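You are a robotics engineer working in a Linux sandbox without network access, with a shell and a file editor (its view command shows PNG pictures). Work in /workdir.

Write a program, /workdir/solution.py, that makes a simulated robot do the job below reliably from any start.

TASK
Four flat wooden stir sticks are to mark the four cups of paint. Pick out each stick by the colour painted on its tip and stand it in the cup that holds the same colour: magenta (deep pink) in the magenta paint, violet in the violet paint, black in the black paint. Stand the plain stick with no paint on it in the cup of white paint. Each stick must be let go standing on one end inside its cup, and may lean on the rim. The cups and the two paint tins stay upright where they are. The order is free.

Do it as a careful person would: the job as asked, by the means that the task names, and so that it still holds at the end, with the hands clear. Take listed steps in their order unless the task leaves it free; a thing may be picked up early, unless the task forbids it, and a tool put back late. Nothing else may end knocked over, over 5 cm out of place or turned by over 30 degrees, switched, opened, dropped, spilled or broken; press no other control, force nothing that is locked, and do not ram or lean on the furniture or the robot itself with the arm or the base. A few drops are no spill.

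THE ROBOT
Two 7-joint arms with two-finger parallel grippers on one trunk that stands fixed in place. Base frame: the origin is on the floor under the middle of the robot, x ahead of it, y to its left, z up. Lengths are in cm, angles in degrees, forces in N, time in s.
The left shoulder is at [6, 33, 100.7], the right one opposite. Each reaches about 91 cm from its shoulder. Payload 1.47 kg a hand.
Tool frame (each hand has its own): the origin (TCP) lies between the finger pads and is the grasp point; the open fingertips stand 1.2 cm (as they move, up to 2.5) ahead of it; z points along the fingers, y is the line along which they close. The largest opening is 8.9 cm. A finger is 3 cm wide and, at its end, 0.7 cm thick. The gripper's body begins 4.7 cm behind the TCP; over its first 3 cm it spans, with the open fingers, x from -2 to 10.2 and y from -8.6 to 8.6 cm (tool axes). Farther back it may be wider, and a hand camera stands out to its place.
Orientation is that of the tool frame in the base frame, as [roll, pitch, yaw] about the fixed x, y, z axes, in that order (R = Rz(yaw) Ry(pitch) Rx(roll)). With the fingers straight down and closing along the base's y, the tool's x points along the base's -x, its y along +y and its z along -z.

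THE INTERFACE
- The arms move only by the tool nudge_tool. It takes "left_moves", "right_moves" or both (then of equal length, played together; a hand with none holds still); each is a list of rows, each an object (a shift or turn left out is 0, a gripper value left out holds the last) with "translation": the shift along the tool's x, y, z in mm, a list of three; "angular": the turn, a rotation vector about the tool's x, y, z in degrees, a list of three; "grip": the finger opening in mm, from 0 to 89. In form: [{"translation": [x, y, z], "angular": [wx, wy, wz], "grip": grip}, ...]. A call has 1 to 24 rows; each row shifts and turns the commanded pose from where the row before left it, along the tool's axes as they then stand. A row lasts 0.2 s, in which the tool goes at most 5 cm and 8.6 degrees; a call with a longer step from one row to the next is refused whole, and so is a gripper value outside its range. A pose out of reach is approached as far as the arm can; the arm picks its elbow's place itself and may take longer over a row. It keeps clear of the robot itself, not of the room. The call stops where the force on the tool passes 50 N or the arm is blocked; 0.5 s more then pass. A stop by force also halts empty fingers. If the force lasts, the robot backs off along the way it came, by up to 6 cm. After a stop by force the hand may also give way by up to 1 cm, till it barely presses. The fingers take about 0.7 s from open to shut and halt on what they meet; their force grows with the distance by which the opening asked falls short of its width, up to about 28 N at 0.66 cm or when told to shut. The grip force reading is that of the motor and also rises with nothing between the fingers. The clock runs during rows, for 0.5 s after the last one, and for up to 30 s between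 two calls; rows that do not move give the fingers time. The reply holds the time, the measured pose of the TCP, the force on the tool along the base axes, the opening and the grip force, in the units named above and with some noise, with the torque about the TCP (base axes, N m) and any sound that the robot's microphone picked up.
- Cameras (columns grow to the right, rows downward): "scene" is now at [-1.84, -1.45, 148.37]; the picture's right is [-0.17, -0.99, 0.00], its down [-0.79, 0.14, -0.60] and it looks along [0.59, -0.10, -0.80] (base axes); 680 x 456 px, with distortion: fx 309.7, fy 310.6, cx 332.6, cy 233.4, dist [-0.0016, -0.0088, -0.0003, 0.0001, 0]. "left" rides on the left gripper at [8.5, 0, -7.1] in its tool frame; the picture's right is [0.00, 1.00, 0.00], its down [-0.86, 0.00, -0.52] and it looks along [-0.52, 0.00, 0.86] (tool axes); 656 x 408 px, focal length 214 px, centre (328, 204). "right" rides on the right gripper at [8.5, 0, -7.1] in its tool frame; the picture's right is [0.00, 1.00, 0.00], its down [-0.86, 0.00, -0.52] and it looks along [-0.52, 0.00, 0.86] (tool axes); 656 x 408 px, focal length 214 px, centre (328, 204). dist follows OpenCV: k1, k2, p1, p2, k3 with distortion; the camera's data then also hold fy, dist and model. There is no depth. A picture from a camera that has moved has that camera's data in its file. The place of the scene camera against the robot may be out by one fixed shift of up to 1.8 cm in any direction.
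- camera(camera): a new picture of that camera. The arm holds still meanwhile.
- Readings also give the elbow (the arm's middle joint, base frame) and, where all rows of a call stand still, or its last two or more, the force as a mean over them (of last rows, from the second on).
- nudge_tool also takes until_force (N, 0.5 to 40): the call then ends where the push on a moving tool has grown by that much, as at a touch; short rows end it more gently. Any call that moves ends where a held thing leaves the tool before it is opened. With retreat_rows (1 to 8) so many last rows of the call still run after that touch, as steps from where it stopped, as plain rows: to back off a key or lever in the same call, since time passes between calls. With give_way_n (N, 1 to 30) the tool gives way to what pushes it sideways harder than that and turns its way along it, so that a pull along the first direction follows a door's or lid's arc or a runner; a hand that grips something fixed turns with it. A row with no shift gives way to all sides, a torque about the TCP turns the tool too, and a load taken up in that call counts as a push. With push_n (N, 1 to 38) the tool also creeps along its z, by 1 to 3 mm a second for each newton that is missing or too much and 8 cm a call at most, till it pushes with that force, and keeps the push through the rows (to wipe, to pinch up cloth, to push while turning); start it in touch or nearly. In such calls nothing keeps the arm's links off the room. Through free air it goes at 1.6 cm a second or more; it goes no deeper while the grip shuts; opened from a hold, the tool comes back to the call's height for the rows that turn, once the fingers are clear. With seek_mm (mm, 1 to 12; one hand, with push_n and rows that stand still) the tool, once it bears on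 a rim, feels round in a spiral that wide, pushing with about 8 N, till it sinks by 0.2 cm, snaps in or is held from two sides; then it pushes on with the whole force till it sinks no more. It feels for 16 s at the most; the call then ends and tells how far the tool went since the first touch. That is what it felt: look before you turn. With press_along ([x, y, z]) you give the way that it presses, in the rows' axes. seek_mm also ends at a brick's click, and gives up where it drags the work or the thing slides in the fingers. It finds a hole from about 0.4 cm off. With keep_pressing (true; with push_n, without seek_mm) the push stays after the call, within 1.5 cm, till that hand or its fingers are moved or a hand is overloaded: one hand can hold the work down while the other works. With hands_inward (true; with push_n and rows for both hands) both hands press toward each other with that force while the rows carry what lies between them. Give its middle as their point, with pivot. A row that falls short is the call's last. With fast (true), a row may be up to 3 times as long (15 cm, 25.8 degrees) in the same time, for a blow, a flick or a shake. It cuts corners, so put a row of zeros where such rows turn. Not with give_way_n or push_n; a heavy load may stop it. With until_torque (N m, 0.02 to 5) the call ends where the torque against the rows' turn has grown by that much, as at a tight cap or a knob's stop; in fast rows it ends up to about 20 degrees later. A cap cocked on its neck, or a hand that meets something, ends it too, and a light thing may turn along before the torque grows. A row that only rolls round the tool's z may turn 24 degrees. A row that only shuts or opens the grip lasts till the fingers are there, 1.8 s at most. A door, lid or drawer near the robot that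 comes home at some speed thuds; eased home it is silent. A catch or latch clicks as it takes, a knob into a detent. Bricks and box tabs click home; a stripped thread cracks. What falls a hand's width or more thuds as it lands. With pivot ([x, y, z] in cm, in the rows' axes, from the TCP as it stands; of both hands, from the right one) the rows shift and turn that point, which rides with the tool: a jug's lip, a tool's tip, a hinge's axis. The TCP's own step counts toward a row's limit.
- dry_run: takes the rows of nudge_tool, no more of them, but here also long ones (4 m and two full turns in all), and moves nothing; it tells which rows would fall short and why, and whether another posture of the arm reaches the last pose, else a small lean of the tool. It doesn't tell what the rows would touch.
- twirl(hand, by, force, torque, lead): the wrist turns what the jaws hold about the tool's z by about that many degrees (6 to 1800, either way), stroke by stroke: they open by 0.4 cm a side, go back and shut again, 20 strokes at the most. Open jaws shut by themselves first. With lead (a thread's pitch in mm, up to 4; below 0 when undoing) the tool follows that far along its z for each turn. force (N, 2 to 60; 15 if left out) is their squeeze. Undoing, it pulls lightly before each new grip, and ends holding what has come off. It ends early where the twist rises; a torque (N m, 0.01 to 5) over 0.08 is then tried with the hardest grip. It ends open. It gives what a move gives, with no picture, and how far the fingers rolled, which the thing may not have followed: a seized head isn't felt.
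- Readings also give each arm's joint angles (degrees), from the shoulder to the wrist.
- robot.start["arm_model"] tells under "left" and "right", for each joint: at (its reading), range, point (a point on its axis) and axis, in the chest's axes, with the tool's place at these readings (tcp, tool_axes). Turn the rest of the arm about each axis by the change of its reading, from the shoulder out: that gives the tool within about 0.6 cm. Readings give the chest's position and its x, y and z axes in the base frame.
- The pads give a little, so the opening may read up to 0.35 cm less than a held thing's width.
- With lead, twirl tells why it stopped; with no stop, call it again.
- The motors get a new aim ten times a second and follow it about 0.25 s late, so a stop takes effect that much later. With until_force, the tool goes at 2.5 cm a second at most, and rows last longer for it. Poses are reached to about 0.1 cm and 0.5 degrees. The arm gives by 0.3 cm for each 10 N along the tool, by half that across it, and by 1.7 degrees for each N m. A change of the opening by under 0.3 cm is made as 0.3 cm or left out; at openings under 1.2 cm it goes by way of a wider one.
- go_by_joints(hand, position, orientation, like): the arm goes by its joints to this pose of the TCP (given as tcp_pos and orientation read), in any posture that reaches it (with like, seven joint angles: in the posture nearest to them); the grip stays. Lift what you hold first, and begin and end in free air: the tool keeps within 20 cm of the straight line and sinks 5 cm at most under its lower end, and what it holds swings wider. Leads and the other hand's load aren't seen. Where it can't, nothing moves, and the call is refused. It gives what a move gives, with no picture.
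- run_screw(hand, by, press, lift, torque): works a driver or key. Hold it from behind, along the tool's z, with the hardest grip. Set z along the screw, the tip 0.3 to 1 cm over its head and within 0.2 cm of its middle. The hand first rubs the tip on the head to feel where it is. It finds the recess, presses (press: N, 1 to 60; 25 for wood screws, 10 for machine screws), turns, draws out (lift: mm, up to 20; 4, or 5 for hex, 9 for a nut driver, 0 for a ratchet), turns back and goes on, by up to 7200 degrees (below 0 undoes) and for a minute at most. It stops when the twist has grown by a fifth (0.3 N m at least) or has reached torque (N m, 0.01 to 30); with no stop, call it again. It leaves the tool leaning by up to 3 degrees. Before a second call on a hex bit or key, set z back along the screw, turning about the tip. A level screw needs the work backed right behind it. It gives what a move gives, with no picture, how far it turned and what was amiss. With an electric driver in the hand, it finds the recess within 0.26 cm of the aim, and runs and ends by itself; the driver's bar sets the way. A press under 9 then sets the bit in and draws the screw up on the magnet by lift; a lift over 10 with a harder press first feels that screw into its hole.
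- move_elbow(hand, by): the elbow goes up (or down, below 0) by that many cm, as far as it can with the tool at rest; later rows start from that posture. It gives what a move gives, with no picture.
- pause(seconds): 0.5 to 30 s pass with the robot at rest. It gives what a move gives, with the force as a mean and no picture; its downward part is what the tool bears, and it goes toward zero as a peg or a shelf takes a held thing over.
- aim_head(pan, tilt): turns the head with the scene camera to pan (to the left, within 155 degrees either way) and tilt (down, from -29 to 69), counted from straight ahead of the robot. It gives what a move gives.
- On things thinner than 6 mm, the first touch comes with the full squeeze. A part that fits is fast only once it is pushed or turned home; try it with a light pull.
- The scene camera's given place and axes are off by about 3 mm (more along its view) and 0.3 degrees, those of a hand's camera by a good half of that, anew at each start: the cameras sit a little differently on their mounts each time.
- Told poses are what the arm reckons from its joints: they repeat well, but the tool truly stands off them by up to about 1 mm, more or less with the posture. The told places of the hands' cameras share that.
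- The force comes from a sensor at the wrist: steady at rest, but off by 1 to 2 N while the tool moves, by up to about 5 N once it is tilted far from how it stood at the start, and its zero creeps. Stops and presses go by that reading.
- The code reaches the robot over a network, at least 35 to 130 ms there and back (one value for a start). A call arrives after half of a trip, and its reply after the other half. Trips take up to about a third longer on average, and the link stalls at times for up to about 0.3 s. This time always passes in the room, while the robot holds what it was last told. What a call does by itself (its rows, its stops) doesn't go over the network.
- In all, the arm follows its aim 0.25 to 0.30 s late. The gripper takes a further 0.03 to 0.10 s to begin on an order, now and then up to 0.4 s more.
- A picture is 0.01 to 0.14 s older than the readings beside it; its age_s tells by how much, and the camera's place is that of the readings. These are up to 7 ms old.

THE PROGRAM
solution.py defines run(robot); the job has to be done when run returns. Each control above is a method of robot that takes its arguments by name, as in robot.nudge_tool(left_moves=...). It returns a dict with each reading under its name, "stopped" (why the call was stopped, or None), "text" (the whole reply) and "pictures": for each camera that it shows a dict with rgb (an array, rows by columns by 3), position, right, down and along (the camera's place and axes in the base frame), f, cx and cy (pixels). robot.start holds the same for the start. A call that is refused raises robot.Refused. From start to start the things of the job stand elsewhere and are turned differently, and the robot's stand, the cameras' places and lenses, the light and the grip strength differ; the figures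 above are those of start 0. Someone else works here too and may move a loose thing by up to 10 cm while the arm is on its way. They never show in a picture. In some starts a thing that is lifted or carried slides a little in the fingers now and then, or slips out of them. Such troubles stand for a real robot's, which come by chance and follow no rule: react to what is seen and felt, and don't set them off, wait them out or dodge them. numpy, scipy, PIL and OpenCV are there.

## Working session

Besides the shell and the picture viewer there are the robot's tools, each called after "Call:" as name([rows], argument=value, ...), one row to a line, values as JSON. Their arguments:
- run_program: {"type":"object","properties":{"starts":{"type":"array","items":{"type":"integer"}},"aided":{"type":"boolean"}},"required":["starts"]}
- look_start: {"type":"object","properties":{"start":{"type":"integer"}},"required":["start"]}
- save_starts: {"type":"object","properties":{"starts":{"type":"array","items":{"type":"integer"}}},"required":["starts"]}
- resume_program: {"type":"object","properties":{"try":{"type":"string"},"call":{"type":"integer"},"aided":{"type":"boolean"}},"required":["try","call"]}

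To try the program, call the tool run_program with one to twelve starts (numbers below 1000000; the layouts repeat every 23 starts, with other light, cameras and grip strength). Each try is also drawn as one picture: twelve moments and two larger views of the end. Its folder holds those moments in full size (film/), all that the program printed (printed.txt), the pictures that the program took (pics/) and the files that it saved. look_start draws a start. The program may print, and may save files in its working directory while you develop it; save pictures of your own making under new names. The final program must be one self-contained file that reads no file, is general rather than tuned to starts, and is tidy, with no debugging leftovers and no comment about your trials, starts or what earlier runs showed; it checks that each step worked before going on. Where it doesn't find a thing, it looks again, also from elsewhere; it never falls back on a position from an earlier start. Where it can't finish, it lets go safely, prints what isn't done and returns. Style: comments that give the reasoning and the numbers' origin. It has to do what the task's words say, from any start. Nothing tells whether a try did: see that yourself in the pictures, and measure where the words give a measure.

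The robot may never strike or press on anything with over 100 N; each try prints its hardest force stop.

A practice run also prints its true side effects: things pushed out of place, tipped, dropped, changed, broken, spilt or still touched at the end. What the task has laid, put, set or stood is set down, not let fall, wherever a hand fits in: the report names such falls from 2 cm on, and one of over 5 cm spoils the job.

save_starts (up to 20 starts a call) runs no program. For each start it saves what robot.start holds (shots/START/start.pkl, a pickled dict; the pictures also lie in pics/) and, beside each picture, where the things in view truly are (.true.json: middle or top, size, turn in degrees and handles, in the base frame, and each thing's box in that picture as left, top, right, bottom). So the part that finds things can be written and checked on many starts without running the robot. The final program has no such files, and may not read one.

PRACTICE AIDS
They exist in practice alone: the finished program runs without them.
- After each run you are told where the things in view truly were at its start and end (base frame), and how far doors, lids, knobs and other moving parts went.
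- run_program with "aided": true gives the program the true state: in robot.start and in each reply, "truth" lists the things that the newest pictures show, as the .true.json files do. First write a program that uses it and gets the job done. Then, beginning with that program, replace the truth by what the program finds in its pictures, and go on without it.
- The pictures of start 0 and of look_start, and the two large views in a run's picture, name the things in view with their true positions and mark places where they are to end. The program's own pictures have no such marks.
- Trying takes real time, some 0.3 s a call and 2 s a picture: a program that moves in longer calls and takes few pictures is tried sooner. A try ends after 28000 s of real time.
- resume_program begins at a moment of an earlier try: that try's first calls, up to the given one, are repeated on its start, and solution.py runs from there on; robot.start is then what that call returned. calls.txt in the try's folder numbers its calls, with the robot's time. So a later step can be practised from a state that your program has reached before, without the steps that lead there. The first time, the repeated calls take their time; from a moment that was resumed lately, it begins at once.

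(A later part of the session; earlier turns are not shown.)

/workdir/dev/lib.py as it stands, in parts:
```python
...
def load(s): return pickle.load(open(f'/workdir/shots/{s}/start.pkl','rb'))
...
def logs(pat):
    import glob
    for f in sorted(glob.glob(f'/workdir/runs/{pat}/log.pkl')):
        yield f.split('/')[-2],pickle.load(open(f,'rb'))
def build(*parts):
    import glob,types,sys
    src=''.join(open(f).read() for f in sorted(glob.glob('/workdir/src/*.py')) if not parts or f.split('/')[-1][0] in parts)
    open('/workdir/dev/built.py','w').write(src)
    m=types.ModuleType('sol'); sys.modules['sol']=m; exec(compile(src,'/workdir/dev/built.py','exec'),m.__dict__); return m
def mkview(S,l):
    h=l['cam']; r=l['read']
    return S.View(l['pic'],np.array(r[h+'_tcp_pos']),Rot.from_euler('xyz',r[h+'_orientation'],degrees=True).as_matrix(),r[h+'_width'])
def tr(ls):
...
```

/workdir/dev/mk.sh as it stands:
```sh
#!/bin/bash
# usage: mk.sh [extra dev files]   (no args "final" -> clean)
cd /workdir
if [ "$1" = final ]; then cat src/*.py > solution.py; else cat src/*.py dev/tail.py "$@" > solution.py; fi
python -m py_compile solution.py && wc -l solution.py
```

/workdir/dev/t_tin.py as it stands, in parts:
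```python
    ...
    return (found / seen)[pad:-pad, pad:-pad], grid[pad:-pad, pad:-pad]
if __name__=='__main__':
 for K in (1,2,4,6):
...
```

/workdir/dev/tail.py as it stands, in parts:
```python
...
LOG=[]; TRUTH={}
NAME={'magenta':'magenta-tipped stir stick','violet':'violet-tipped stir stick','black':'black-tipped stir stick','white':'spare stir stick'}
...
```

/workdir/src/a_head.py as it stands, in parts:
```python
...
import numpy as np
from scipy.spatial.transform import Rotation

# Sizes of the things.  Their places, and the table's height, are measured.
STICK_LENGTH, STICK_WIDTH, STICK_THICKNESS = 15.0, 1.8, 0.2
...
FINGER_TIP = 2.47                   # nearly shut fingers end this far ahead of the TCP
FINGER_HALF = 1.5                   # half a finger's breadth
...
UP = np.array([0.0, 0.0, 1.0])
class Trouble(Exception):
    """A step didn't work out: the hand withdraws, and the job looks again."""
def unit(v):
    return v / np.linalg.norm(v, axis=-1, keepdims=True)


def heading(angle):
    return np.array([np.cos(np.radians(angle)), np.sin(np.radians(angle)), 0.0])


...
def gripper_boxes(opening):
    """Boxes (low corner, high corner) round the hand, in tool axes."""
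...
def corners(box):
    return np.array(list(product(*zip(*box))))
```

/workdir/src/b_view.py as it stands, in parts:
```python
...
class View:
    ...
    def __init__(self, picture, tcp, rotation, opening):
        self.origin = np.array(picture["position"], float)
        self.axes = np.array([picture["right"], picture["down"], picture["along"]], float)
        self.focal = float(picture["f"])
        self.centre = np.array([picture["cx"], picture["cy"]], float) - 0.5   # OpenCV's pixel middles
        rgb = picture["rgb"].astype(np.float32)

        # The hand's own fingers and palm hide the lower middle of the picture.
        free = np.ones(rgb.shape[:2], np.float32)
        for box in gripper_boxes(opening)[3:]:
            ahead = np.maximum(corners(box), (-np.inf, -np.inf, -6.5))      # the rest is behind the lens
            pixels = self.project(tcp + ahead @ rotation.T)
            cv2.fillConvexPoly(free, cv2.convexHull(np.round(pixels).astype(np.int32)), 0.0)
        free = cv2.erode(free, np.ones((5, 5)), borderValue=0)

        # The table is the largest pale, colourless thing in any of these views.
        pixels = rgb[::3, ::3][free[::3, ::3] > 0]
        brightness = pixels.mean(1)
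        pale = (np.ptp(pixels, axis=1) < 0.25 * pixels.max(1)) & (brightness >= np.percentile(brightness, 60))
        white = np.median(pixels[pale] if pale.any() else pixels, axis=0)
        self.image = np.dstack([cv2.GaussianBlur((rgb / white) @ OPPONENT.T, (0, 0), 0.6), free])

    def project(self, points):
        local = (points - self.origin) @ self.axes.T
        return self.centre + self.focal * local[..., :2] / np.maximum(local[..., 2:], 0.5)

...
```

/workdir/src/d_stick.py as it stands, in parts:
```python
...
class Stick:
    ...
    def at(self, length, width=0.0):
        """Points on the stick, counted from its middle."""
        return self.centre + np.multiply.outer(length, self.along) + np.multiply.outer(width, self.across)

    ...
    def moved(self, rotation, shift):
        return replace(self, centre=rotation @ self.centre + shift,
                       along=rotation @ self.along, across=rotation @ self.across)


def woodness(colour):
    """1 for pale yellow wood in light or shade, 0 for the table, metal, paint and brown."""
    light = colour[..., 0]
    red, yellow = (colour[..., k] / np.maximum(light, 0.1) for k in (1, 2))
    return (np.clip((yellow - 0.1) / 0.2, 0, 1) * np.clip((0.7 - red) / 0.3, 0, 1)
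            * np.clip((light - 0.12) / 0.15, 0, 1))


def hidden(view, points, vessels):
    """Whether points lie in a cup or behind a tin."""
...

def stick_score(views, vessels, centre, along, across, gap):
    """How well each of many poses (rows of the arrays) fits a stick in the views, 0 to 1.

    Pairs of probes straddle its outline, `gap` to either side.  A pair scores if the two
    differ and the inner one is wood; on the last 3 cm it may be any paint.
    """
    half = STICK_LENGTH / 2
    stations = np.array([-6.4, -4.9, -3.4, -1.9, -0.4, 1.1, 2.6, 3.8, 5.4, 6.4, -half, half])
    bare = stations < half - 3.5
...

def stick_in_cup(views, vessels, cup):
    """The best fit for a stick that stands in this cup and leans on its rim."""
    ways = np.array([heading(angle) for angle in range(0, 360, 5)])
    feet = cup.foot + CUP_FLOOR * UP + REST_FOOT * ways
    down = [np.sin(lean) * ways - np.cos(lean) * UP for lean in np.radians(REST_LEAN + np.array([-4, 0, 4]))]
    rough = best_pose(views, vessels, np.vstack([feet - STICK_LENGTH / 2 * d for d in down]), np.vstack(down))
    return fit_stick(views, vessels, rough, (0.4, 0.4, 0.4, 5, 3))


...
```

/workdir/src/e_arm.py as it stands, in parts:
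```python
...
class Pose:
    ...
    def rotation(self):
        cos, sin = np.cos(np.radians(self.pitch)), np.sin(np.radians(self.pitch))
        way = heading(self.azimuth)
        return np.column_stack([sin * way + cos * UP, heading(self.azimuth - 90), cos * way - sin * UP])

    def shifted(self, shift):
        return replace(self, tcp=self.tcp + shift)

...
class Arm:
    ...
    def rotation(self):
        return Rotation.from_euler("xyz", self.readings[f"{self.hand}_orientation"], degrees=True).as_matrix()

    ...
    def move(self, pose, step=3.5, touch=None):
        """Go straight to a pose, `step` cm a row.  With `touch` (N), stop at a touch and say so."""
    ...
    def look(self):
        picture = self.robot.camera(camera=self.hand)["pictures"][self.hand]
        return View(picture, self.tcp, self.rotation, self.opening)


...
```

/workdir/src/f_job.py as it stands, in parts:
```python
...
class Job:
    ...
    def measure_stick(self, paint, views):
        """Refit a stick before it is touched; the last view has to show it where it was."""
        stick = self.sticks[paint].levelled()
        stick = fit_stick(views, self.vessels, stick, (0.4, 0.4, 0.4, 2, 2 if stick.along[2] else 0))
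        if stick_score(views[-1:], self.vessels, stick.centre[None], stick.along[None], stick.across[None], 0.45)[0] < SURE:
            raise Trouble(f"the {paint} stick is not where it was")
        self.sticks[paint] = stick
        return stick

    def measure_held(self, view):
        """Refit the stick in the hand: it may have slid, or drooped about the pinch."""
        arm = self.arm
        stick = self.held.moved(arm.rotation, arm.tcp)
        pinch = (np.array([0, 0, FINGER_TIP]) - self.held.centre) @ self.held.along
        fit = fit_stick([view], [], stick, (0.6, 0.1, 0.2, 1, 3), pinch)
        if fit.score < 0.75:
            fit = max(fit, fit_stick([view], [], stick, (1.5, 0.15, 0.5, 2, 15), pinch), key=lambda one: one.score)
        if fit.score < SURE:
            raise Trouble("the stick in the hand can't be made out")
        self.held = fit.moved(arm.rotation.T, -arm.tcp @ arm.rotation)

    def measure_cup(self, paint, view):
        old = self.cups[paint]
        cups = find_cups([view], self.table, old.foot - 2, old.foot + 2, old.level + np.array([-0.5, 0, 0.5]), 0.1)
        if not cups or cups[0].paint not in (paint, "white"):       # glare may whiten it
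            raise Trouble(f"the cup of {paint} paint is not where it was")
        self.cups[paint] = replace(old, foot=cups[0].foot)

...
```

```bash
cd /workdir; python - <<'E'
for s,pics in ((11,(12,29,53)),(2,(5,))):
    L=[l.strip() for l in open(f'/workdir/runs/010_start{s}/calls.txt')]
    cams=[i for i,l in enumerate(L) if l.endswith('camera')]
    for p in pics: print(s,p,' | '.join(L[cams[p]:cams[p]+9]))
E
cat dev/exp3.py | head -60; ls dev
```

```text
11 12 47 82.5 s camera | 48 84.0 s nudge_tool | 49 85.7 s nudge_tool | 50 86.8 s nudge_tool | 51 88.2 s nudge_tool | 52 90.5 s nudge_tool | 53 92.0 s nudge_tool | 54 92.8 s go_by_joints | 55 94.3 s nudge_tool
11 29 109 185.7 s camera | 110 187.2 s nudge_tool | 111 188.9 s nudge_tool | 112 190.0 s nudge_tool | 113 191.3 s nudge_tool | 114 192.9 s nudge_tool | 115 194.0 s nudge_tool | 116 195.5 s nudge_tool | 117 196.5 s go_by_joints
11 53 202 336.7 s camera | 203 338.2 s nudge_tool | 204 340.1 s nudge_tool | 205 341.4 s nudge_tool | 206 343.1 s nudge_tool | 207 343.8 s nudge_tool | 208 346.0 s go_by_joints | 209 347.5 s nudge_tool | 210 349.7 s nudge_tool
2 5 17 40.0 s camera | 18 41.6 s nudge_tool | 19 43.2 s nudge_tool | 20 44.3 s nudge_tool | 21 45.5 s nudge_tool | 22 47.2 s nudge_tool | 23 48.0 s nudge_tool | 24 50.3 s nudge_tool | 25 51.1 s go_by_joints
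LIKE={'left':[10,-30,-5,135,-5,60,5],'right':[10,-30,-5,135,-5,60,5]}
def eul(R): return Rot.from_matrix(R).as_euler('xyz',degrees=True).tolist()
def run(robot):
    b=B(robot)
    T={}
    def cam(h,tag):
        b.cam(h,tag)
        for x in b.last.get('truth') or []: T[x['name']]=x
    def sh(n): t=T[n]; return f"{n[:6]} {t['centre']} yaw {t['yaw']} tilt {t['tilt']} z {t['foot_top_z']}"
    for x in robot.start['truth']: T[x['name']]=x
    rng=np.random.default_rng(int(robot.start['pictures']['scene']['f']*10))
    def home(h,p,R): b.last=robot.go_by_joints(hand=h,position=list(map(float,p)),orientation=eul(R),like=LIKE[h])
    S={'left':1,'right':-1}
    RS=pick_R(68)
    home('left',[47,30,112],RS); home('right',[47,-40,112],RS)
    cam('left','survey'); cam('right','survey')
    b.go('left',[47,8,112],RS); cam('left','survey'); b.go('left',[47,35,112],RS)
    b.go('right',[47,-15,112],RS); cam('right','survey'); b.go('right',[47,-40,112],RS)
    for h,name,cupn in (('left','black-tipped stir stick','cup of black paint'),('left','magenta-tipped stir stick','cup of magenta paint'),('right','violet-tipped stir stick','cup of violet paint'),('right','spare stir stick','cup of white paint')):
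      c0=np.array(T[name]['centre'])
      if abs(c0[2]-87.9)>0.1: continue
      for rep in range(2):
        al=50; R=pick_R(al,(T[name]['yaw']+90)%180-90)
        c=np.array(T[name]['centre']); ax=unit(R[:,2]*[1,1,0]); p=c-5.7*ax-[0,0,0.1]-R@np.array([1.5,0,2.5])
        b.go(h,p+[2,0,8],R,grip=33); b.go(h,p+[0,0,2],R,step=2.5); b.go(h,p,R,step=0.4,until_force=3); b.grip(h,0)
        if abs(b.last[h+'_width']-1.8)>0.3: print('@NOGRIP'); b.grip(h,40); b.go(h,p+[5,0,14],R); break
        b.go(h,p+[0,0,3],R,step=1)
        tip=R.T@(c+7.5*ax-p)
        cup=np.array(T[cupn]['centre']); Rp=place_R(16,0); goal=np.array([cup[0]-2,cup[1],91])-Rp@tip
        b.go(h,p+[0,0,9],R)
        rows=b.rows(h,goal,Rp); k=int(rng.uniform(0,1.1)*len(rows))
        rows=rows[:k][:22]+[{'grip':40}]
        b.last=robot.nudge_tool(**{h+'_moves':rows})
        p,Rn=b.pose(h); b.go(h,[p[0],p[1],108],Rn)
        home(h,[47,p[1],112],RS); b.grip(h,89); cam(h,'lost')
        b.go(h,[54,p[1]+S[h]*14,112],RS); cam(h,'lost')
        b.go(h,[44,p[1]+S[h]*20,112],RS); cam(h,'lost')
        print('@dropped at',k,sh(name),'cup',cup)
        t=T[name]; c=np.array(t['centre'])
        if t['foot_top_z'][1]-t['foot_top_z'][0]>0.6 or c[2]<70: break
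        if c[2]<80 and min(np.hypot(*(np.array(T[n]['centre'])-c)[:2])-(3.5 if 'cup' in n else 9) for n in T if 'cup' in n or ' tin' in n)<2.5: print('@crowded'); break
        yaw=(t['yaw']+90)%180-90
        Rt=pick_R(90,yaw); pt=c+[0,0,2.35]
        b.go(h,[pt[0],pt[1],102],Rt,grip=33); cam(h,'topabove'); b.go(h,pt+[0,0,3],Rt,step=2.5); cam(h,'toppre')
        b.go(h,pt+[0,0,0.6],Rt,step=1); b.go(h,pt-[0,0,0.8],Rt,step=0.05,until_force=2.0)
        p,_=b.pose(h); print('@touch',(p-pt).round(2),b.last[h+'_contact_force'])
        b.grip(h,0); print('@pinch',b.last[h+'_width'],b.last[h+'_contact_force'])
        b.go(h,p+[0,0,3],Rt,step=0.7); cam(h,'toplift'); print('@lift',b.last[h+'_width'],sh(name))
        if b.last[h+'_width']<1.5: b.go(h,[p[0],p[1],108],Rt); break
        b.go(h,[p[0],p[1],96],Rt); Rt=pick_R(90,0); b.go(h,[c0[0]-0.5,c0[1],96],Rt); b.go(h,[c0[0]-0.5,c0[1],91],Rt,step=1.5); b.go(h,[c0[0]-0.5,c0[1],89.5],Rt,step=0.05,until_force=2.0)
        b.grip(h,30); b.go(h,[c0[0],c0[1],100],Rt,step=2); home(h,[47,c0[1],112],RS); cam(h,'laid'); print('@laid',sh(name))
      p,Rn=b.pose(h); b.go(h,[p[0],p[1],110],Rn); home(h,[47,35*S[h],112],RS)
    b.save(); print('\n'*3000)
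base.py
built.py
exp1.py
exp2.py
exp3.py
exp4.py
lib.py
m1.png
m2.png
mk.sh
mont.py
show.py
t_all.py
t_col.py
t_cup.py
t_lost.py
t_near.py
t_rect.py
t_round.py
t_table.py
t_tin.py
tail.py
```

```bash
cd /workdir; cat > /tmp/e1.py <<'E'
def run(robot):
    global LOG
    class R: pass
    import types
    arm=Arm.__new__(Arm); arm.robot,arm.hand,arm.readings=robot,'left',robot.start; arm.side=1; arm.shoulder=np.array([6,33,100.7])
    p=arm.pose
    for k in range(12):
        arm.look(); t=TRUTH[NAME['black']]
        print('@',k,arm.tcp,arm.opening,arm.readings['left_grasp_force'],arm.readings['left_contact_force'],t['centre'],t['yaw'],t['tilt'])
        try: arm.move(p.shifted(0.5*(k+1)*UP),0.5)
        except Trouble as e: print('@',e)
    _pk.dump(LOG,open('log.pkl','wb'))
E
dev/mk.sh /tmp/e1.py
```

```text
1041 solution.py
```

Call:
resume_program(try="010_start11", call=50, aided=true)

```text
start 11: the program ran to its end; ended at 100 s after 24 calls; force stops 0; side effects: none; picture: runs/011_start11/film.png
truly, at the start (base frame, cm): magenta-tipped stir stick middle [56.7, 26.1, 87.9], turned 0.0 degrees; cup of magenta paint middle [46.2, 8.8, 79.6], turned 41.0 degrees; violet-tipped stir stick middle [54.7, -45.9, 87.9], turned 0.0 degrees; cup of violet paint middle [55.2, -13.8, 79.6], turned 177.0 degrees; black-tipped stir stick middle [57.0, 22.1, 87.9], turned 0.0 degrees; cup of black paint middle [50.1, -3.3, 79.6], turned 43.0 degrees; spare stir stick middle [55.0, -49.9, 87.9], turned 0.0 degrees; cup of white paint middle [46.9, -28.4, 79.6], turned 100.0 degrees; primer tin middle [57.0, 24.6, 81.9], turned -90.0 degrees; wood stain tin middle [55.0, -47.4, 81.9], turned -90.0 degrees
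truly, at the end (base frame, cm): magenta-tipped stir stick middle [56.7, 26.1, 87.9], turned 0.0 degrees; cup of magenta paint middle [46.2, 8.8, 79.6], turned 41.0 degrees; violet-tipped stir stick middle [55.1, -13.7, 83.2], turned 1.0 degrees; cup of violet paint middle [55.1, -13.8, 79.6], turned 177.0 degrees; black-tipped stir stick middle [56.9, 22.1, 87.9], turned 0.0 degrees; cup of black paint middle [50.1, -3.3, 79.6], turned 43.0 degrees; spare stir stick middle [55.0, -49.9, 87.9], turned 0.0 degrees; cup of white paint middle [46.9, -28.4, 79.6], turned 100.0 degrees; primer tin middle [57.0, 24.6, 81.9], turned -90.0 degrees; wood stain tin middle [55.0, -47.4, 81.9], turned -90.0 degrees; spirit level middle [68.5, -56.0, 78.6], turned -90.0 degrees
@ 0 [48.42 22.03 88.93] 1.8 27.4 [-0.4, 1.2, 1.1] [57.0, 22.1, 87.9] 0.0 0
@ 1 [48.43 22.01 89.36] 1.8 28.1 [-0.9, 1.1, 1.0] [57.0, 22.1, 88.3] 0.0 0
@ 2 [48.39 22.01 89.99] 1.8 27.9 [-0.4, 1.0, 0.6] [57.0, 22.1, 89.0] 0.0 0
@ 3 [48.39 22.04 90.43] 1.8 0.0 [-0.6, 0.9, 0.9] [56.9, 22.1, 87.9] 0.0 0
   ! move stopped in row 2 (left hand): the held thing left the tool; the commanded pose is now the measured one pic 3
@ stopped in row 2 (left hand): the held thing left the tool; the commanded pose is now the measured one
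@ 4 [48.45 22.01 90.91] 0.0 21.0 [-0.8, 0.8, 1.1] [56.9, 22.1, 87.9] 0.0 0
@ 5 [48.42 22.07 91.44] 0.0 20.8 [-0.5, 1.1, 1.0] [56.9, 22.1, 87.9] 0.0 0
@ 6 [48.36 21.97 91.94] 0.0 21.0 [-0.4, 0.8, 0.7] [56.9, 22.1, 87.9] 0.0 0
@ 7 [48.49 21.99 92.39] 0.0 20.8 [-0.8, 0.9, 1.0] [56.9, 22.1, 87.9] 0.0 0
@ 8 [48.38 22.1  92.95] 0.0 20.4 [-0.5, 0.9, 0.8] [56.9, 22.1, 87.9] 0.0 0
@ 9 [48.46 22.04 93.44] 0.0 20.6 [-0.9, 0.7, 0.7] [56.9, 22.1, 87.9] 0.0 0
@ 10 [48.4  21.95 93.91] 0.0 20.5 [-0.6, 0.9, 0.9] [56.9, 22.1, 87.9] 0.0 0
@ 11 [48.45 22.08 94.44] 0.0 20.5 [-0.8, 0.7, 0.8] [56.9, 22.1, 87.9] 0.0 0
```

```bash
cd /workdir; python - <<'E'
p='src/d_stick.py'; s=open(p).read()
old=s[s.index("def stick_score("):s.index("def stick_in_cup(")]
new='''def stick_score(views, vessels, paint, centre, along, across, gap):
    """How well each of many poses (rows of the arrays) fits a stick in the views, 0 to 1.

    Pairs of probes straddle its outline, `gap` to either side.  A pair scores if the two
    differ and the inner one is wood or, on the last 3 cm, has the one colour of the tip.
    With `paint` None, that tip may be painted or plain.
    """
    half = STICK_LENGTH / 2
    stations = np.array([-6.4, -4.9, -3.4, -1.9, -0.4, 1.1, 2.6, 3.8, 5.4, 6.4, -half, half])
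    bare = (stations < half - 3.5) | (paint == "white")
    side = np.abs(stations) < half
    weight = np.where(side, 1.0, 2.5)       # the ends alone fix the lengthwise place
    # Probe order: station, side of the stick, inner or outer.
    lengths = stations[:, None, None] + (np.sign(stations) * ~side)[:, None, None] * [[-gap, gap], [-gap, gap]]
    widths = np.where(side[:, None], STICK_WIDTH / 2 + np.array([-gap, gap]), 0.15)[:, None] * [[-1], [1]]
    probes = (centre[:, None, None, None] + lengths[..., None] * along[:, None, None, None]
              + widths[..., None] * across[:, None, None, None]).astype(np.float32)
    total = seen = 0
    for view in views:
        colour, free = view.at(probes)
        inner, outer = colour[..., 0, :], colour[..., 1, :]
        contrast, wood = np.linalg.norm(inner - outer, axis=-1), woodness(inner)
        like_tip = np.clip(1.5 - 4 * np.linalg.norm(inner - inner[:, -3:-2].mean(2, keepdims=True), axis=-1), 0, 1)
        own = np.where(bare[:, None], wood, like_tip * (1 - wood if paint else 1))
        visible = free.all((2, 3)) & ~hidden(view, probes[:, :, 0, 0], vessels)
        total = total + visible * (own * contrast / (contrast + 0.15)).min(2)
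        seen = seen + visible
    # A geometric mean over the stations, so that a missing end or tip costs dearly.  A pose
    # that is mostly out of sight must not win on the little that shows.
    weight = weight * np.minimum(seen / min(len(views), 2), 1)
    mean = np.exp((weight * np.log(total / np.maximum(seen, 1) + 0.05)).sum(1) / (weight.sum(1) + 1e-6))
    return mean * np.interp(weight.sum(1), [0, 6.5, 15], [0, 0.85, 1])


def fit_stick(views, vessels, stick, spread, pivot=0.0):
    """Improve a pose by rounds of random trials that close in on the best ones.

    spread: how far it may be off along, across and square to its face (cm), and in its
    swing and tilt (degrees) about the point `pivot` cm from its middle.
    """
    axes = np.array([stick.along, stick.across, np.cross(stick.along, stick.across)])

    def poses(trials):
        steps = trials * spread
        turn = (Rotation.from_rotvec(np.radians(steps[:, 3:4]) * axes[2])
                * Rotation.from_rotvec(np.radians(steps[:, 4:5]) * axes[1]))
        along = turn.apply(stick.along)
        return stick.at(pivot) + steps[:, :3] @ axes - pivot * along, along, turn.apply(stick.across)

    # The probes begin a quarter of the width from the outline and end 1.3 pixels from it.
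    pixel = min(np.linalg.norm(stick.centre - view.origin) / view.focal for view in views)
    random = np.random.default_rng(0)
    mean, covariance = np.zeros(5), np.eye(5)
    for gap in np.geomspace(STICK_WIDTH / 4, 1.3 * pixel, 6)[[0, 0, 1, 2, 3, 4, 5, 5]]:
        trials = random.multivariate_normal(mean, covariance, 600)
        score = stick_score(views, vessels, stick.paint, *poses(trials), gap) - 0.004 * (trials ** 2).sum(1)
        best = trials[np.argsort(-score)[:30]]
        mean, covariance = best.mean(0), 1.5 * np.cov(best.T) + 1e-5 * np.eye(5)
    pose = poses(mean[None])
    return Stick(*(part[0] for part in pose), stick.paint, stick_score(views, vessels, stick.paint, *pose, 0.4)[0])


def best_pose(views, vessels, centre, along):
    """The best of many poses in which the stick's width is level."""
    across = unit(np.cross(UP, along))
    best = np.argmax(stick_score(views, vessels, None, centre, along, across, STICK_WIDTH / 4))
    return Stick(centre[best], along[best], across[best])


'''
s=s.replace(old,new); open(p,'w').write(s)
p='src/f_job.py'; s=open(p).read()
s=s.replace("stick_score(views[-1:], self.vessels, stick.centre","stick_score(views[-1:], self.vessels, paint, stick.centre")
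open(p,'w').write(s)
E
cat > dev/t_held.py <<'E'
import sys; sys.path.insert(0,'/workdir/dev')
from lib import *
import re,os,types
S=build()
def cases():
    if os.path.exists('/tmp/held.pkl'): return pickle.load(open('/tmp/held.pkl','rb'))
    out=[]
    for run,L in list(logs('009_*'))+list(logs('010_*')):
        g=None
        for line in open(f'/workdir/runs/{run}/printed.txt'):
            if line.startswith('GRASP'): paint=line.split()[1]; g=line[line.index('Grasp'):].strip()
            if line.startswith('  held'):
                i=int(line.split()[1]); t=[t for t in L[i]['truth'] if t['name']==NAME[paint]]
                if t: out.append((run,i,paint,g,L[i],t[0]))
    pickle.dump(out,open('/tmp/held.pkl','wb')); return out
def prep(c):
    run,i,paint,g,l,t=c
    h=l['cam']; r=l['read']; tcp=np.array(r[h+'_tcp_pos']); R=Rot.from_euler('xyz',r[h+'_orientation'],degrees=True).as_matrix()
    gr=eval(g,S.__dict__)
    held=gr.held(S.Stick(np.array([50,0,88.]),np.array([1.,0,0]),np.array([0,1.,0]),paint))
    J=S.Job.__new__(S.Job); J.held=held; J.arm=types.SimpleNamespace(rotation=R,tcp=tcp); J.cups={}; J.tins=[]
    d=S.heading(t['yaw']); 
    if d@R[:,1]*0+d@np.cross(R[:,1],[0,0,1])*-1<0: d=-d
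    down=np.cos(np.radians(t['tilt']))*d-np.sin(np.radians(t['tilt']))*S.UP
    return J,mkview(S,l),R,tcp,np.array(t['centre'])+7.5*down,down
if __name__=='__main__':
    E=[]
    for c in cases():
        J,v,R,tcp,tip,down=prep(c)
        try: J.measure_held(v)
        except S.Trouble: print('TROUBLE',c[:3]); continue
        w=J.held.moved(R,tcp); d=w.along*np.sign(-w.along[2]); e=w.centre+7.5*d-tip
        ang=np.degrees(np.arcsin(-d[2]))-c[5]['tilt']
        E.append([*e,ang,w.score])
        if np.abs(e).max()>0.6 or w.score<0.6: print(*c[:3],e,'%.1f sc %.2f'%(ang,w.score))
    E=np.array(E); print(len(E),'mean',E.mean(0),'sd',E.std(0),'min',E.min(0),'max',E.max(0))
E
time python dev/t_held.py
```

```text
009_start0 18 white [-0.48 -0.09 -0.73] 4.5 sc 0.81
010_start1 13 violet [ 0.2  -0.24 -0.1 ] -0.9 sc 0.57
010_start1 20 magenta [ 0.14  0.16 -0.1 ] -1.8 sc 0.56
010_start1 21 magenta [0.11 0.07 0.03] -1.3 sc 0.56
010_start1 27 white [ 0.04 -0.29 -2.06] 5.4 sc 0.79
010_start1 28 white [ 0.34 -0.32 -1.7 ] 4.6 sc 0.82
010_start10 27 magenta [0.18 0.11 0.05] -0.9 sc 0.54
010_start10 38 magenta [ 0.09  0.16 -0.09] -0.1 sc 0.53
010_start10 39 magenta [ 0.14  0.13 -0.01] -1.4 sc 0.58
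010_start10 56 magenta [0.1  0.12 0.02] -0.3 sc 0.56
010_start10 67 magenta [0.23 0.11 0.04] -2.0 sc 0.52
010_start10 68 magenta [ 0.17  0.09 -0.09] -1.9 sc 0.56
010_start11 6 violet [ 0.16 -0.01  0.06] -4.3 sc 0.55
010_start11 23 magenta [ 0.26 -0.04  0.32] -0.6 sc 0.57
010_start11 24 magenta [ 0.15 -0.1   0.32] 0.2 sc 0.58
010_start11 40 magenta [ 0.23 -0.09  0.35] -0.4 sc 0.55
010_start11 41 magenta [ 0.32 -0.14  0.46] -1.8 sc 0.58
010_start11 74 black [ 0.25 -0.07  0.44] 0.2 sc 0.58
010_start2 17 white [-0.09 -0.03 -1.47] 4.1 sc 0.82
010_start2 18 white [-0.15 -0.05 -1.79] 5.0 sc 0.82
010_start2 57 violet [ 0.06 -0.01  0.12] -0.7 sc 0.56
010_start25 20 white [0.09 0.02 0.67] -1.2 sc 0.78
010_start25 28 magenta [-0.23  0.08 -0.2 ] -0.8 sc 0.60
010_start3 6 black [0.54 0.02 0.32] -3.6 sc 0.54
010_start3 20 magenta [0.31 0.06 0.3 ] -1.3 sc 0.56
010_start3 21 magenta [0.27 0.06 0.27] -1.9 sc 0.59
010_start3 27 white [-0.14 -0.14 -1.69] 4.8 sc 0.79
010_start3 28 white [-0.09 -0.35 -1.76] 4.0 sc 0.75
010_start3 38 magenta [0.22 0.05 0.2 ] -0.4 sc 0.57
010_start3 49 magenta [0.28 0.05 0.29] -1.6 sc 0.58
010_start3 61 magenta [0.31 0.09 0.27] -1.5 sc 0.55
010_start4 6 violet [ 0.08  0.23 -0.1 ] -3.0 sc 0.55
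010_start4 13 black [-0.03  0.12 -1.57] 6.0 sc 0.67
010_start4 28 white [-0.18  0.28 -0.85] 5.5 sc 0.71
010_start4 35 magenta [0.07 0.1  0.25] -0.8 sc 0.59
010_start4 42 black [-0.13  0.16 -1.68] 5.0 sc 0.62
010_start4 67 black [-0.14  0.11 -2.15] 6.0 sc 0.66
010_start4 78 black [-0.17  0.13 -2.  ] 5.5 sc 0.67
010_start4 85 violet [-0.04  0.27 -0.12] -1.4 sc 0.59
010_start4 96 violet [-0.06  0.27 -0.3 ] -0.8 sc 0.56
010_start4 103 black [-0.13  0.19 -1.73] 4.1 sc 0.66
010_start4 114 black [-0.21  0.1  -2.03] 6.4 sc 0.66
010_start4 121 violet [ 0.01  0.19 -0.23] -2.2 sc 0.57
010_start4 122 violet [-0.08  0.32 -0.36] 0.9 sc 0.58
TROUBLE ('010_start5', 13, 'black')
010_start5 27 magenta [ 0.3  -0.08  0.32] -1.4 sc 0.54
010_start5 28 magenta [ 0.2  -0.16  0.4 ] -0.2 sc 0.56
010_start5 38 magenta [ 0.35 -0.12  0.48] -1.1 sc 0.56
010_start5 39 magenta [ 0.19 -0.1   0.38] -0.0 sc 0.54
010_start6 13 violet [ 0.08 -0.07  0.03] -2.4 sc 0.59
010_start6 46 violet [-0.1  -0.06 -0.01] -0.2 sc 0.58
010_start6 57 violet [ 0.01 -0.06 -0.  ] -1.4 sc 0.58
010_start7 28 white [-0.14 -0.09 -1.84] 5.7 sc 0.83
010_start7 39 black [-0.4  -0.08 -1.81] 5.6 sc 0.65
010_start8 13 black [ 0.03 -0.03  0.  ] -1.1 sc 0.59
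010_start8 14 black [-0.03 -0.02 -1.05] 1.8 sc 0.67
010_start8 20 magenta [-0.12 -0.1   0.08] -0.1 sc 0.53
010_start8 21 magenta [-0.06 -0.04  0.1 ] -2.3 sc 0.60
010_start9 20 magenta [0.07 0.13 0.06] -2.3 sc 0.57
010_start9 27 white [-0.42 -0.29 -2.05] 5.5 sc 0.81
183 mean [ 0.    0.03 -0.16 -0.4   0.66] sd [0.17 0.14 0.56 2.1  0.08] min [-0.48 -0.35 -2.15 -4.33  0.52] max [0.54 0.34 0.67 6.44 0.85]
real	0m18.199s
user	0m17.189s
sys	0m0.980s
```

```bash
cd /workdir; python - <<'E'
p='src/b_view.py'; s=open(p).read()
old=s[s.index("        # The hand's own fingers and palm hide"):s.index("        free = cv2.erode(free")]
new='''        # The hand's own fingers and palm hide the lower middle of the picture.  What shows
        # between the fingers lies in their deep shade, so that is left out too.
        free = np.ones(rgb.shape[:2], np.float32)
        boxes = list(gripper_boxes(opening)[3:])
        if opening < STICK_WIDTH + 0.5:
            boxes.append(((-FINGER_HALF, -opening / 2, 0), (FINGER_HALF, opening / 2, FINGER_TIP)))
        for box in boxes:
            ahead = np.maximum(corners(box), (-np.inf, -np.inf, -6.5))      # the rest is behind the lens
            pixels = self.project(tcp + ahead @ rotation.T)
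            cv2.fillConvexPoly(free, cv2.convexHull(np.round(pixels).astype(np.int32)), 0.0)
'''
s=s.replace(old,new); open(p,'w').write(s)
E
time python dev/t_held.py | tail -40
```

```text
010_start4 49 violet [0.14 0.25 0.92] -3.4 sc 0.81
010_start4 60 violet [0.21 0.27 0.78] -2.6 sc 0.81
010_start4 85 violet [0.11 0.26 0.77] -2.9 sc 0.81
010_start4 86 violet [0.11 0.28 0.84] -3.3 sc 0.82
010_start4 96 violet [0.09 0.25 0.61] -2.3 sc 0.82
010_start4 121 violet [0.18 0.3  0.67] -2.4 sc 0.81
010_start4 122 violet [0.09 0.25 0.62] -2.7 sc 0.82
010_start5 7 violet [-0.02 -0.1   0.93] -3.0 sc 0.80
010_start5 13 black [ 0.5  -0.16  0.93] -2.4 sc 0.67
010_start5 14 black [ 0.58 -0.12  1.73] -3.9 sc 0.68
010_start5 27 magenta [ 0.32 -0.1   0.59] -0.2 sc 0.59
010_start5 28 magenta [ 0.44 -0.16  1.66] -2.5 sc 0.78
010_start5 38 magenta [ 0.41 -0.15  0.95] -1.9 sc 0.61
010_start5 39 magenta [ 0.29 -0.12  1.18] -2.8 sc 0.79
010_start5 45 violet [0.02 0.05 0.65] -3.0 sc 0.78
010_start5 46 violet [-0.08 -0.08  0.98] -3.2 sc 0.78
010_start6 7 black [-0.16 -0.01  0.95] -1.6 sc 0.69
010_start6 20 white [-0.04  0.02 -0.75] 2.5 sc 0.79
010_start6 27 magenta [-0.02  0.05  0.6 ] -1.5 sc 0.61
010_start6 28 magenta [-0.25  0.09  0.62] -1.6 sc 0.74
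010_start6 38 magenta [-0.13  0.09  0.62] -2.4 sc 0.74
010_start6 45 violet [0.06 0.01 0.61] -1.1 sc 0.62
010_start6 46 violet [ 0.03 -0.04  0.74] -1.5 sc 0.77
010_start6 56 violet [0.03 0.   0.73] -2.0 sc 0.79
010_start6 57 violet [ 0.14 -0.04  1.12] -4.2 sc 0.77
010_start7 6 black [ 0.2  -0.06  1.04] -2.6 sc 0.61
010_start7 7 black [-0.14 -0.05  0.7 ] -1.6 sc 0.81
010_start7 20 magenta [-0.15 -0.19  0.8 ] -2.2 sc 0.79
010_start7 21 magenta [-0.08 -0.14  0.75] -1.4 sc 0.80
010_start7 27 white [ 0.16 -0.06  1.08] -3.5 sc 0.78
010_start7 28 white [-0.11 -0.1   1.05] -3.4 sc 0.80
010_start7 38 black [-0.14 -0.    0.68] -3.4 sc 0.68
010_start8 7 violet [-0.07  0.    0.66] -3.0 sc 0.80
010_start8 20 magenta [-0.03 -0.08  0.81] -0.1 sc 0.65
010_start8 28 white [-0.15  0.02 -0.7 ] 1.0 sc 0.80
010_start9 20 magenta [0.14 0.14 0.69] -3.1 sc 0.78
010_start9 21 magenta [-0.01 -0.    0.62] -3.1 sc 0.84
010_start9 28 white [-0.2  -0.29 -0.65] 1.6 sc 0.80
010_start9 39 magenta [0.11 0.1  0.9 ] -2.4 sc 0.78
184 mean [ 0.06  0.03  0.5  -1.58  0.74] sd [0.18 0.16 0.51 1.61 0.07] min [-0.31 -0.34 -1.05 -6.79  0.53] max [0.73 0.42 2.04 5.49 0.84]
real	0m15.353s
user	0m15.164s
sys	0m0.121s
```

```bash
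cd /workdir; cat > dev/t_w.py <<'E'
import sys; sys.path.insert(0,'/workdir/dev')
from t_held import *
W=[];T=[];ims=[]
for n,c in enumerate(cases()):
    J,v,R,tcp,tip,down=prep(c)
    st=S.Stick(tip-7.5*down,down,R[:,1])
    ls=np.arange(-9,9.01,0.1); ws=np.arange(-1.5,1.501,0.02)
    P=st.centre+ls[:,None,None]*st.along+ws[None,:,None]*st.across
    col,free=v.at(P)
    sl=np.linalg.norm(np.gradient(col,axis=1),axis=2)
    l=ws[sl[:,:75].argmax(1)]; r=ws[75+sl[:,75:].argmax(1)]
    w=r-l
    W.append([np.median(w[(ls>a)&(ls<a+2)]) for a in (-5.5,-3.5,-1.5,0.5,2.5,4.6)])
    if n%6==0: ims.append(cv2.remap(c[4]['pic']['rgb'],*[np.float32(x) for x in np.moveaxis(v.project(P[::-1,::5]),-1,0)],cv2.INTER_LINEAR))
W=np.array(W); print(np.median(W,0),W.std(0),np.percentile(W,[5,95],axis=0))
cv2.imwrite('dev/m1.png',cv2.resize(np.hstack(ims)[:,:,::-1],None,fx=1.6,fy=2.4))
E
python dev/t_w.py
```

```text
[1.84 1.84 1.82 1.82 1.84 1.84] [0.11 0.06 0.05 0.07 0.06 0.21] [[1.8  1.78 1.78 1.78 1.77 1.76]
 [2.09 1.92 1.9  1.94 1.93 2.43]]
```

View /workdir/dev/m1.png

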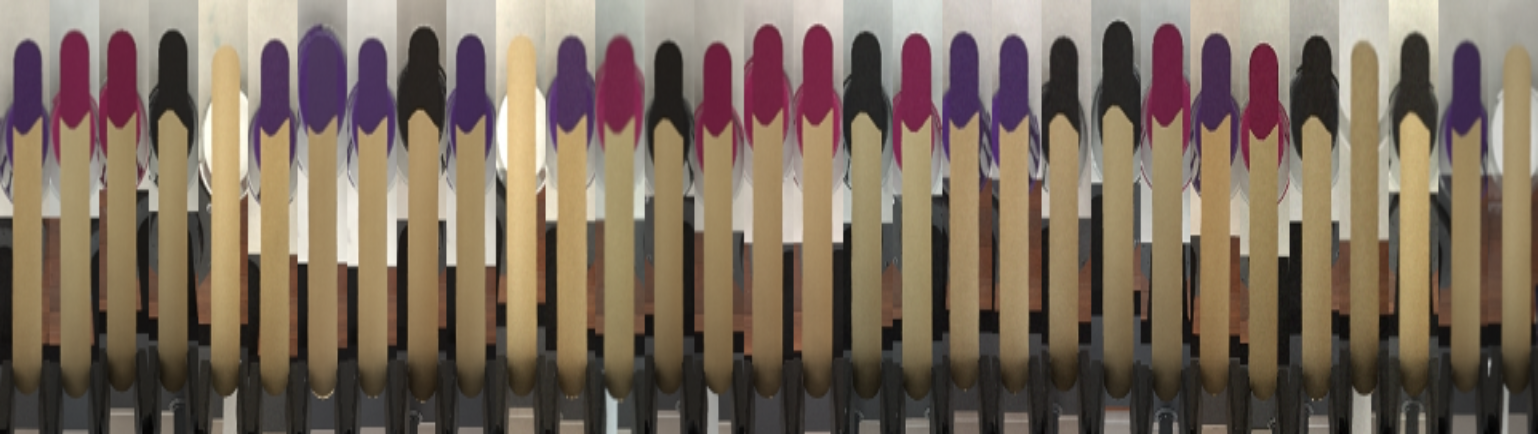

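```bash
cd /workdir; python - <<'E'
p='src/b_view.py'; s=open(p).read()
old=s[s.index("        # The hand's own fingers and palm hide"):s.index("        free = cv2.erode(free")]
new='''        # The hand's own fingers and palm hide the lower middle of the picture.
        free = np.ones(rgb.shape[:2], np.float32)
        for box in gripper_boxes(opening)[3:]:
            ahead = np.maximum(corners(box), (-np.inf, -np.inf, -6.5))      # the rest is behind the lens
            pixels = self.project(tcp + ahead @ rotation.T)
            cv2.fillConvexPoly(free, cv2.convexHull(np.round(pixels).astype(np.int32)), 0.0)
'''
s=s.replace(old,new); open(p,'w').write(s)
p='src/a_head.py'; s=open(p).read()
s=s.replace("from scipy.spatial.transform import Rotation\n","from scipy.spatial.transform import Rotation\nfrom scipy.stats import siegelslopes\n"); open(p,'w').write(s)
p='src/d_stick.py'; s=open(p).read()
new='''def line_of_stick(view, stick):
    """Put a stick that is seen face on and from close by onto the line that its edges show.

    Its apparent width tells how far off each part is: about 28 pixels, so that a
    quarter of a pixel is 0.1 cm.  Returns None if too little bare wood shows.
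    """
    lengths, widths = np.arange(-7, 7, 0.1), np.arange(-1.4, 1.41, 0.02)
    colour, free = view.at(stick.at(lengths[:, None], widths[None]))
    wood = woodness(colour)
    bare = free.all(1) & (wood[:, np.abs(widths) < 0.5].min(1) > 0.8)
    if bare.sum() < 30:
        return None
    slope = np.linalg.norm(np.gradient(colour, axis=1), axis=2)
    lines = []
    for side in (-1, 1):
        # An edge is the steepest change that has wood 0.16 cm inside it.
        edge = widths[np.argmax(slope * np.roll(wood, 8 * side, 1) * (side * widths > 0.5), 1)]
        lines.append(siegelslopes(edge[bare], lengths[bare]))
    points = []
    for length in lengths[bare][[0, -1]]:
        left, right = (np.polyval(line, length) for line in lines)
        points.append(view.origin + (stick.at(length, (left + right) / 2) - view.origin) * STICK_WIDTH / (right - left))
    along = unit(points[1] - points[0])
    across = unit(stick.across - (stick.across @ along) * along)
    behind = unit(np.cross(along, across) * ((points[0] - view.origin) @ np.cross(along, across)))
    centre = points[0] + ((stick.centre - points[0]) @ along) * along + STICK_THICKNESS / 2 * behind
    return replace(stick, centre=centre, along=along, across=across)


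def stick_in_hand(view, stick):
    """Refit a held stick: it may have drooped, or slid by some centimetres."""
    stick = line_of_stick(view, stick)
    if stick is None:
        return None
    shifts = np.arange(-4, 4, 0.05)
    poses = stick.at(shifts), *(np.tile(axis, (len(shifts), 1)) for axis in (stick.along, stick.across))
    # Close probes fix an end that shows; wide ones keep the score free of the edges' blur.
    close, wide = (stick_score([view], [], stick.paint, *poses, gap) for gap in (0.15, 0.4))
    best = np.argmax(close + wide - 0.01 * shifts ** 2)
    return replace(stick, centre=stick.at(shifts[best]), score=wide[best])


def stick_in_cup('''
s=s.replace("def stick_in_cup(",new); open(p,'w').write(s)
p='src/f_job.py'; s=open(p).read()
old=s[s.index("    def measure_held("):s.index("    def measure_cup(")]
new='''    def measure_held(self, view):
        arm = self.arm
        stick = stick_in_hand(view, self.held.moved(arm.rotation, arm.tcp))
        if stick is None or stick.score < 0.3:
            raise Trouble("the stick in the hand can't be made out")
        self.held = stick.moved(arm.rotation.T, -arm.tcp @ arm.rotation)

'''
s=s.replace(old,new); open(p,'w').write(s)
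E
sed -i 's/ or w.score<0.6/ or w.score<0.5/' dev/t_held.py; time python dev/t_held.py | tail -40
```

```text
009_start0 19 white [-0.36 -0.04 -0.92] 7.5 sc 0.77
009_start0 25 magenta [0.15 0.05 0.76] -1.5 sc 0.49
010_start10 7 black [0.4  0.15 1.23] -3.9 sc 0.42
010_start10 27 magenta [0.32 0.14 0.99] -6.2 sc 0.46
010_start10 39 magenta [0.28 0.16 1.76] -8.8 sc 0.47
010_start10 57 magenta [0.01 0.16 1.05] -3.7 sc 0.49
010_start10 68 magenta [0.41 0.18 1.3 ] -7.4 sc 0.46
010_start11 24 magenta [ 0.12 -0.14  0.67] -0.6 sc 0.73
010_start11 41 magenta [ 0.28 -0.16  0.79] -0.5 sc 0.61
010_start11 86 violet [0.19 0.05 0.62] -3.4 sc 0.52
010_start11 92 black [ 0.25 -0.01  0.63] -4.2 sc 0.65
010_start11 121 violet [-0.03 -0.03 -0.78] 2.9 sc 0.66
010_start2 32 black [0.19 0.03 0.71] 0.2 sc 0.64
010_start2 86 magenta [ 0.11 -0.02  1.01] -2.7 sc 0.49
010_start25 28 magenta [-0.08  0.12  0.76] -5.5 sc 0.46
010_start3 6 black [ 0.77 -0.01  0.84] -4.2 sc 0.59
010_start3 20 magenta [0.42 0.04 0.72] -3.1 sc 0.57
010_start3 21 magenta [0.4  0.08 1.44] -6.5 sc 0.47
010_start3 49 magenta [ 0.27  0.07 -0.6 ] 2.6 sc 0.63
010_start3 50 magenta [ 0.24 -0.04  0.77] -1.8 sc 0.64
010_start4 13 black [0.13 0.12 0.63] -1.5 sc 0.65
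010_start4 28 white [-0.32  0.25 -1.02] 5.7 sc 0.70
010_start4 67 black [-0.08  0.14 -0.65] 2.2 sc 0.62
010_start4 78 black [-0.13  0.18 -0.84] 3.1 sc 0.60
010_start5 6 violet [-0.28 -0.21  0.72] -1.9 sc 0.51
010_start5 27 magenta [ 0.38 -0.11  0.8 ] -1.8 sc 0.54
010_start5 28 magenta [ 0.33 -0.17  0.88] -2.4 sc 0.68
010_start7 7 black [ 0.04 -0.07  0.85] -3.3 sc 0.80
010_start8 21 magenta [-0.   -0.03  0.72] -1.4 sc 0.49
010_start9 6 violet [-0.09 -0.22  0.58] -2.2 sc 0.50
010_start9 7 violet [ 0.1  -0.25  0.63] -3.1 sc 0.49
184 mean [ 0.01  0.01  0.14 -0.01  0.64] sd [0.18 0.13 0.43 2.11 0.09] min [-0.38 -0.34 -1.02 -8.77  0.42] max [0.77 0.27 1.76 7.48 0.84]
real	0m4.144s
user	0m3.980s
sys	0m0.204s
```

```bash
cd /workdir; cat > dev/t_w2.py <<'E'
import sys; sys.path.insert(0,'/workdir/dev')
from t_held import *
ims=[]
for n,c in enumerate(cases()):
    if 'deep=True' not in c[3] or n%12: continue
    J,v,R,tcp,tip,down=prep(c)
    st=S.Stick(tip-7.5*down,down,R[:,1])
    ls=np.array([-8.4,-7.9,-7.1,-6.7,-6.2,-5.5,-4.5,0])
    col,free=v.at(st.at(ls[:,None],np.array([[-.2,0,.2]]))); col=col.mean(1)
    print(c[0][4:],c[1],' | '.join('%.2f %.1f %.1f'%(a,b/max(a,.1),d/max(a,.1)) for a,b,d in col),free[:,1].astype(int))
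    ims.append(c[4]['pic']['rgb'][190:290,290:366])
cv2.imwrite('dev/m1.png',cv2.resize((np.hstack(ims)[:,:,::-1]/255)**0.6*255,None,fx=1.5,fy=1.5))
E
python dev/t_w2.py
```

```text
start0 6 0.33 -0.0 -0.1 | 0.33 -0.0 -0.1 | 0.26 0.4 0.9 | 0.34 0.5 0.9 | 0.49 0.4 0.9 | 0.57 0.4 0.9 | 0.64 0.4 0.9 | 0.73 0.4 0.9 [1 1 1 1 1 1 1 1]
start1 20 0.63 0.2 0.2 | 0.32 0.1 -0.0 | 0.19 0.5 0.9 | 0.23 0.5 1.0 | 0.33 0.5 0.9 | 0.47 0.5 0.9 | 0.55 0.4 0.9 | 0.69 0.4 0.8 [1 1 1 1 1 1 1 1]
start10 20 0.65 0.0 -0.1 | 0.53 -0.0 -0.1 | 0.27 0.4 0.9 | 0.32 0.4 0.9 | 0.44 0.4 0.8 | 0.57 0.4 0.8 | 0.68 0.3 0.8 | 0.85 0.3 0.7 [1 1 1 1 1 1 1 1]
start11 6 0.30 -0.1 -0.2 | 0.31 -0.0 -0.2 | 0.33 0.4 0.8 | 0.40 0.4 0.8 | 0.48 0.4 0.9 | 0.54 0.5 0.9 | 0.57 0.5 0.9 | 0.62 0.4 0.9 [1 1 1 1 1 1 1 1]
start11 74 0.32 -0.0 -0.2 | 0.27 -0.0 -0.2 | 0.20 0.5 0.9 | 0.25 0.4 0.9 | 0.34 0.4 0.9 | 0.50 0.4 0.9 | 0.58 0.4 0.9 | 0.69 0.3 0.8 [1 1 1 1 1 1 1 1]
start2 17 0.59 0.2 0.2 | 0.35 0.1 0.1 | 0.22 0.4 0.8 | 0.26 0.4 0.9 | 0.37 0.4 0.8 | 0.59 0.3 0.8 | 0.70 0.3 0.7 | 0.83 0.3 0.7 [1 1 1 1 1 1 1 1]
start2 67 0.49 -0.1 -0.1 | 0.50 -0.1 -0.2 | 0.31 0.4 0.9 | 0.37 0.4 0.9 | 0.49 0.5 0.9 | 0.59 0.4 0.9 | 0.62 0.4 0.9 | 0.71 0.3 0.8 [1 1 1 1 1 1 1 1]
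start25 27 0.51 -0.0 -0.1 | 0.50 -0.0 -0.1 | 0.32 0.5 1.0 | 0.37 0.5 0.9 | 0.46 0.5 0.9 | 0.52 0.5 0.9 | 0.57 0.4 0.9 | 0.69 0.4 0.9 [1 1 1 1 1 1 1 1]
start3 49 0.32 -0.0 -0.2 | 0.32 -0.1 -0.2 | 0.22 0.5 0.9 | 0.29 0.4 0.9 | 0.36 0.4 0.9 | 0.49 0.4 0.9 | 0.55 0.4 0.9 | 0.65 0.4 0.8 [1 1 1 1 1 1 1 1]
start4 35 0.50 0.1 0.1 | 0.31 -0.0 -0.2 | 0.23 0.5 1.0 | 0.30 0.4 0.9 | 0.41 0.4 0.9 | 0.55 0.4 0.8 | 0.62 0.3 0.8 | 0.72 0.3 0.8 [1 1 1 1 1 1 1 1]
start4 85 0.62 0.2 0.2 | 0.31 -0.0 -0.1 | 0.24 0.4 0.9 | 0.28 0.4 0.9 | 0.38 0.4 0.9 | 0.58 0.4 0.8 | 0.68 0.3 0.7 | 0.76 0.3 0.8 [1 1 1 1 1 1 1 1]
start5 13 0.74 0.1 0.1 | 0.39 0.7 0.5 | 0.22 0.4 0.9 | 0.26 0.5 0.9 | 0.38 0.4 0.8 | 0.50 0.4 0.8 | 0.56 0.4 0.8 | 0.74 0.3 0.8 [1 1 1 1 1 1 1 1]
start6 13 0.33 0.0 -0.1 | 0.33 0.0 -0.1 | 0.28 0.5 1.0 | 0.35 0.5 0.9 | 0.45 0.4 0.9 | 0.55 0.4 0.9 | 0.60 0.4 0.9 | 0.71 0.4 0.9 [1 1 1 1 1 1 1 1]
start7 6 0.66 0.2 0.1 | 0.33 -0.1 -0.1 | 0.25 0.5 0.9 | 0.32 0.4 0.9 | 0.46 0.4 0.9 | 0.58 0.4 0.9 | 0.61 0.4 0.9 | 0.71 0.4 0.8 [1 1 1 1 1 1 1 1]
start8 13 0.22 -0.0 -0.1 | 0.19 0.0 -0.1 | 0.22 0.5 0.9 | 0.24 0.4 1.0 | 0.36 0.4 0.9 | 0.54 0.4 0.9 | 0.61 0.4 0.9 | 0.73 0.3 0.8 [1 1 1 1 1 1 1 1]
start9 27 0.65 0.1 0.1 | 0.31 0.0 -0.1 | 0.22 0.4 0.8 | 0.25 0.4 0.8 | 0.33 0.4 0.8 | 0.53 0.4 0.8 | 0.70 0.3 0.8 | 0.87 0.3 0.7 [1 1 1 1 1 1 1 1][ WARN:0@0.869] global loadsave.cpp:1063 imwrite_ Unsupported depth image for selected encoder is fallbacked to CV_8U.
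```

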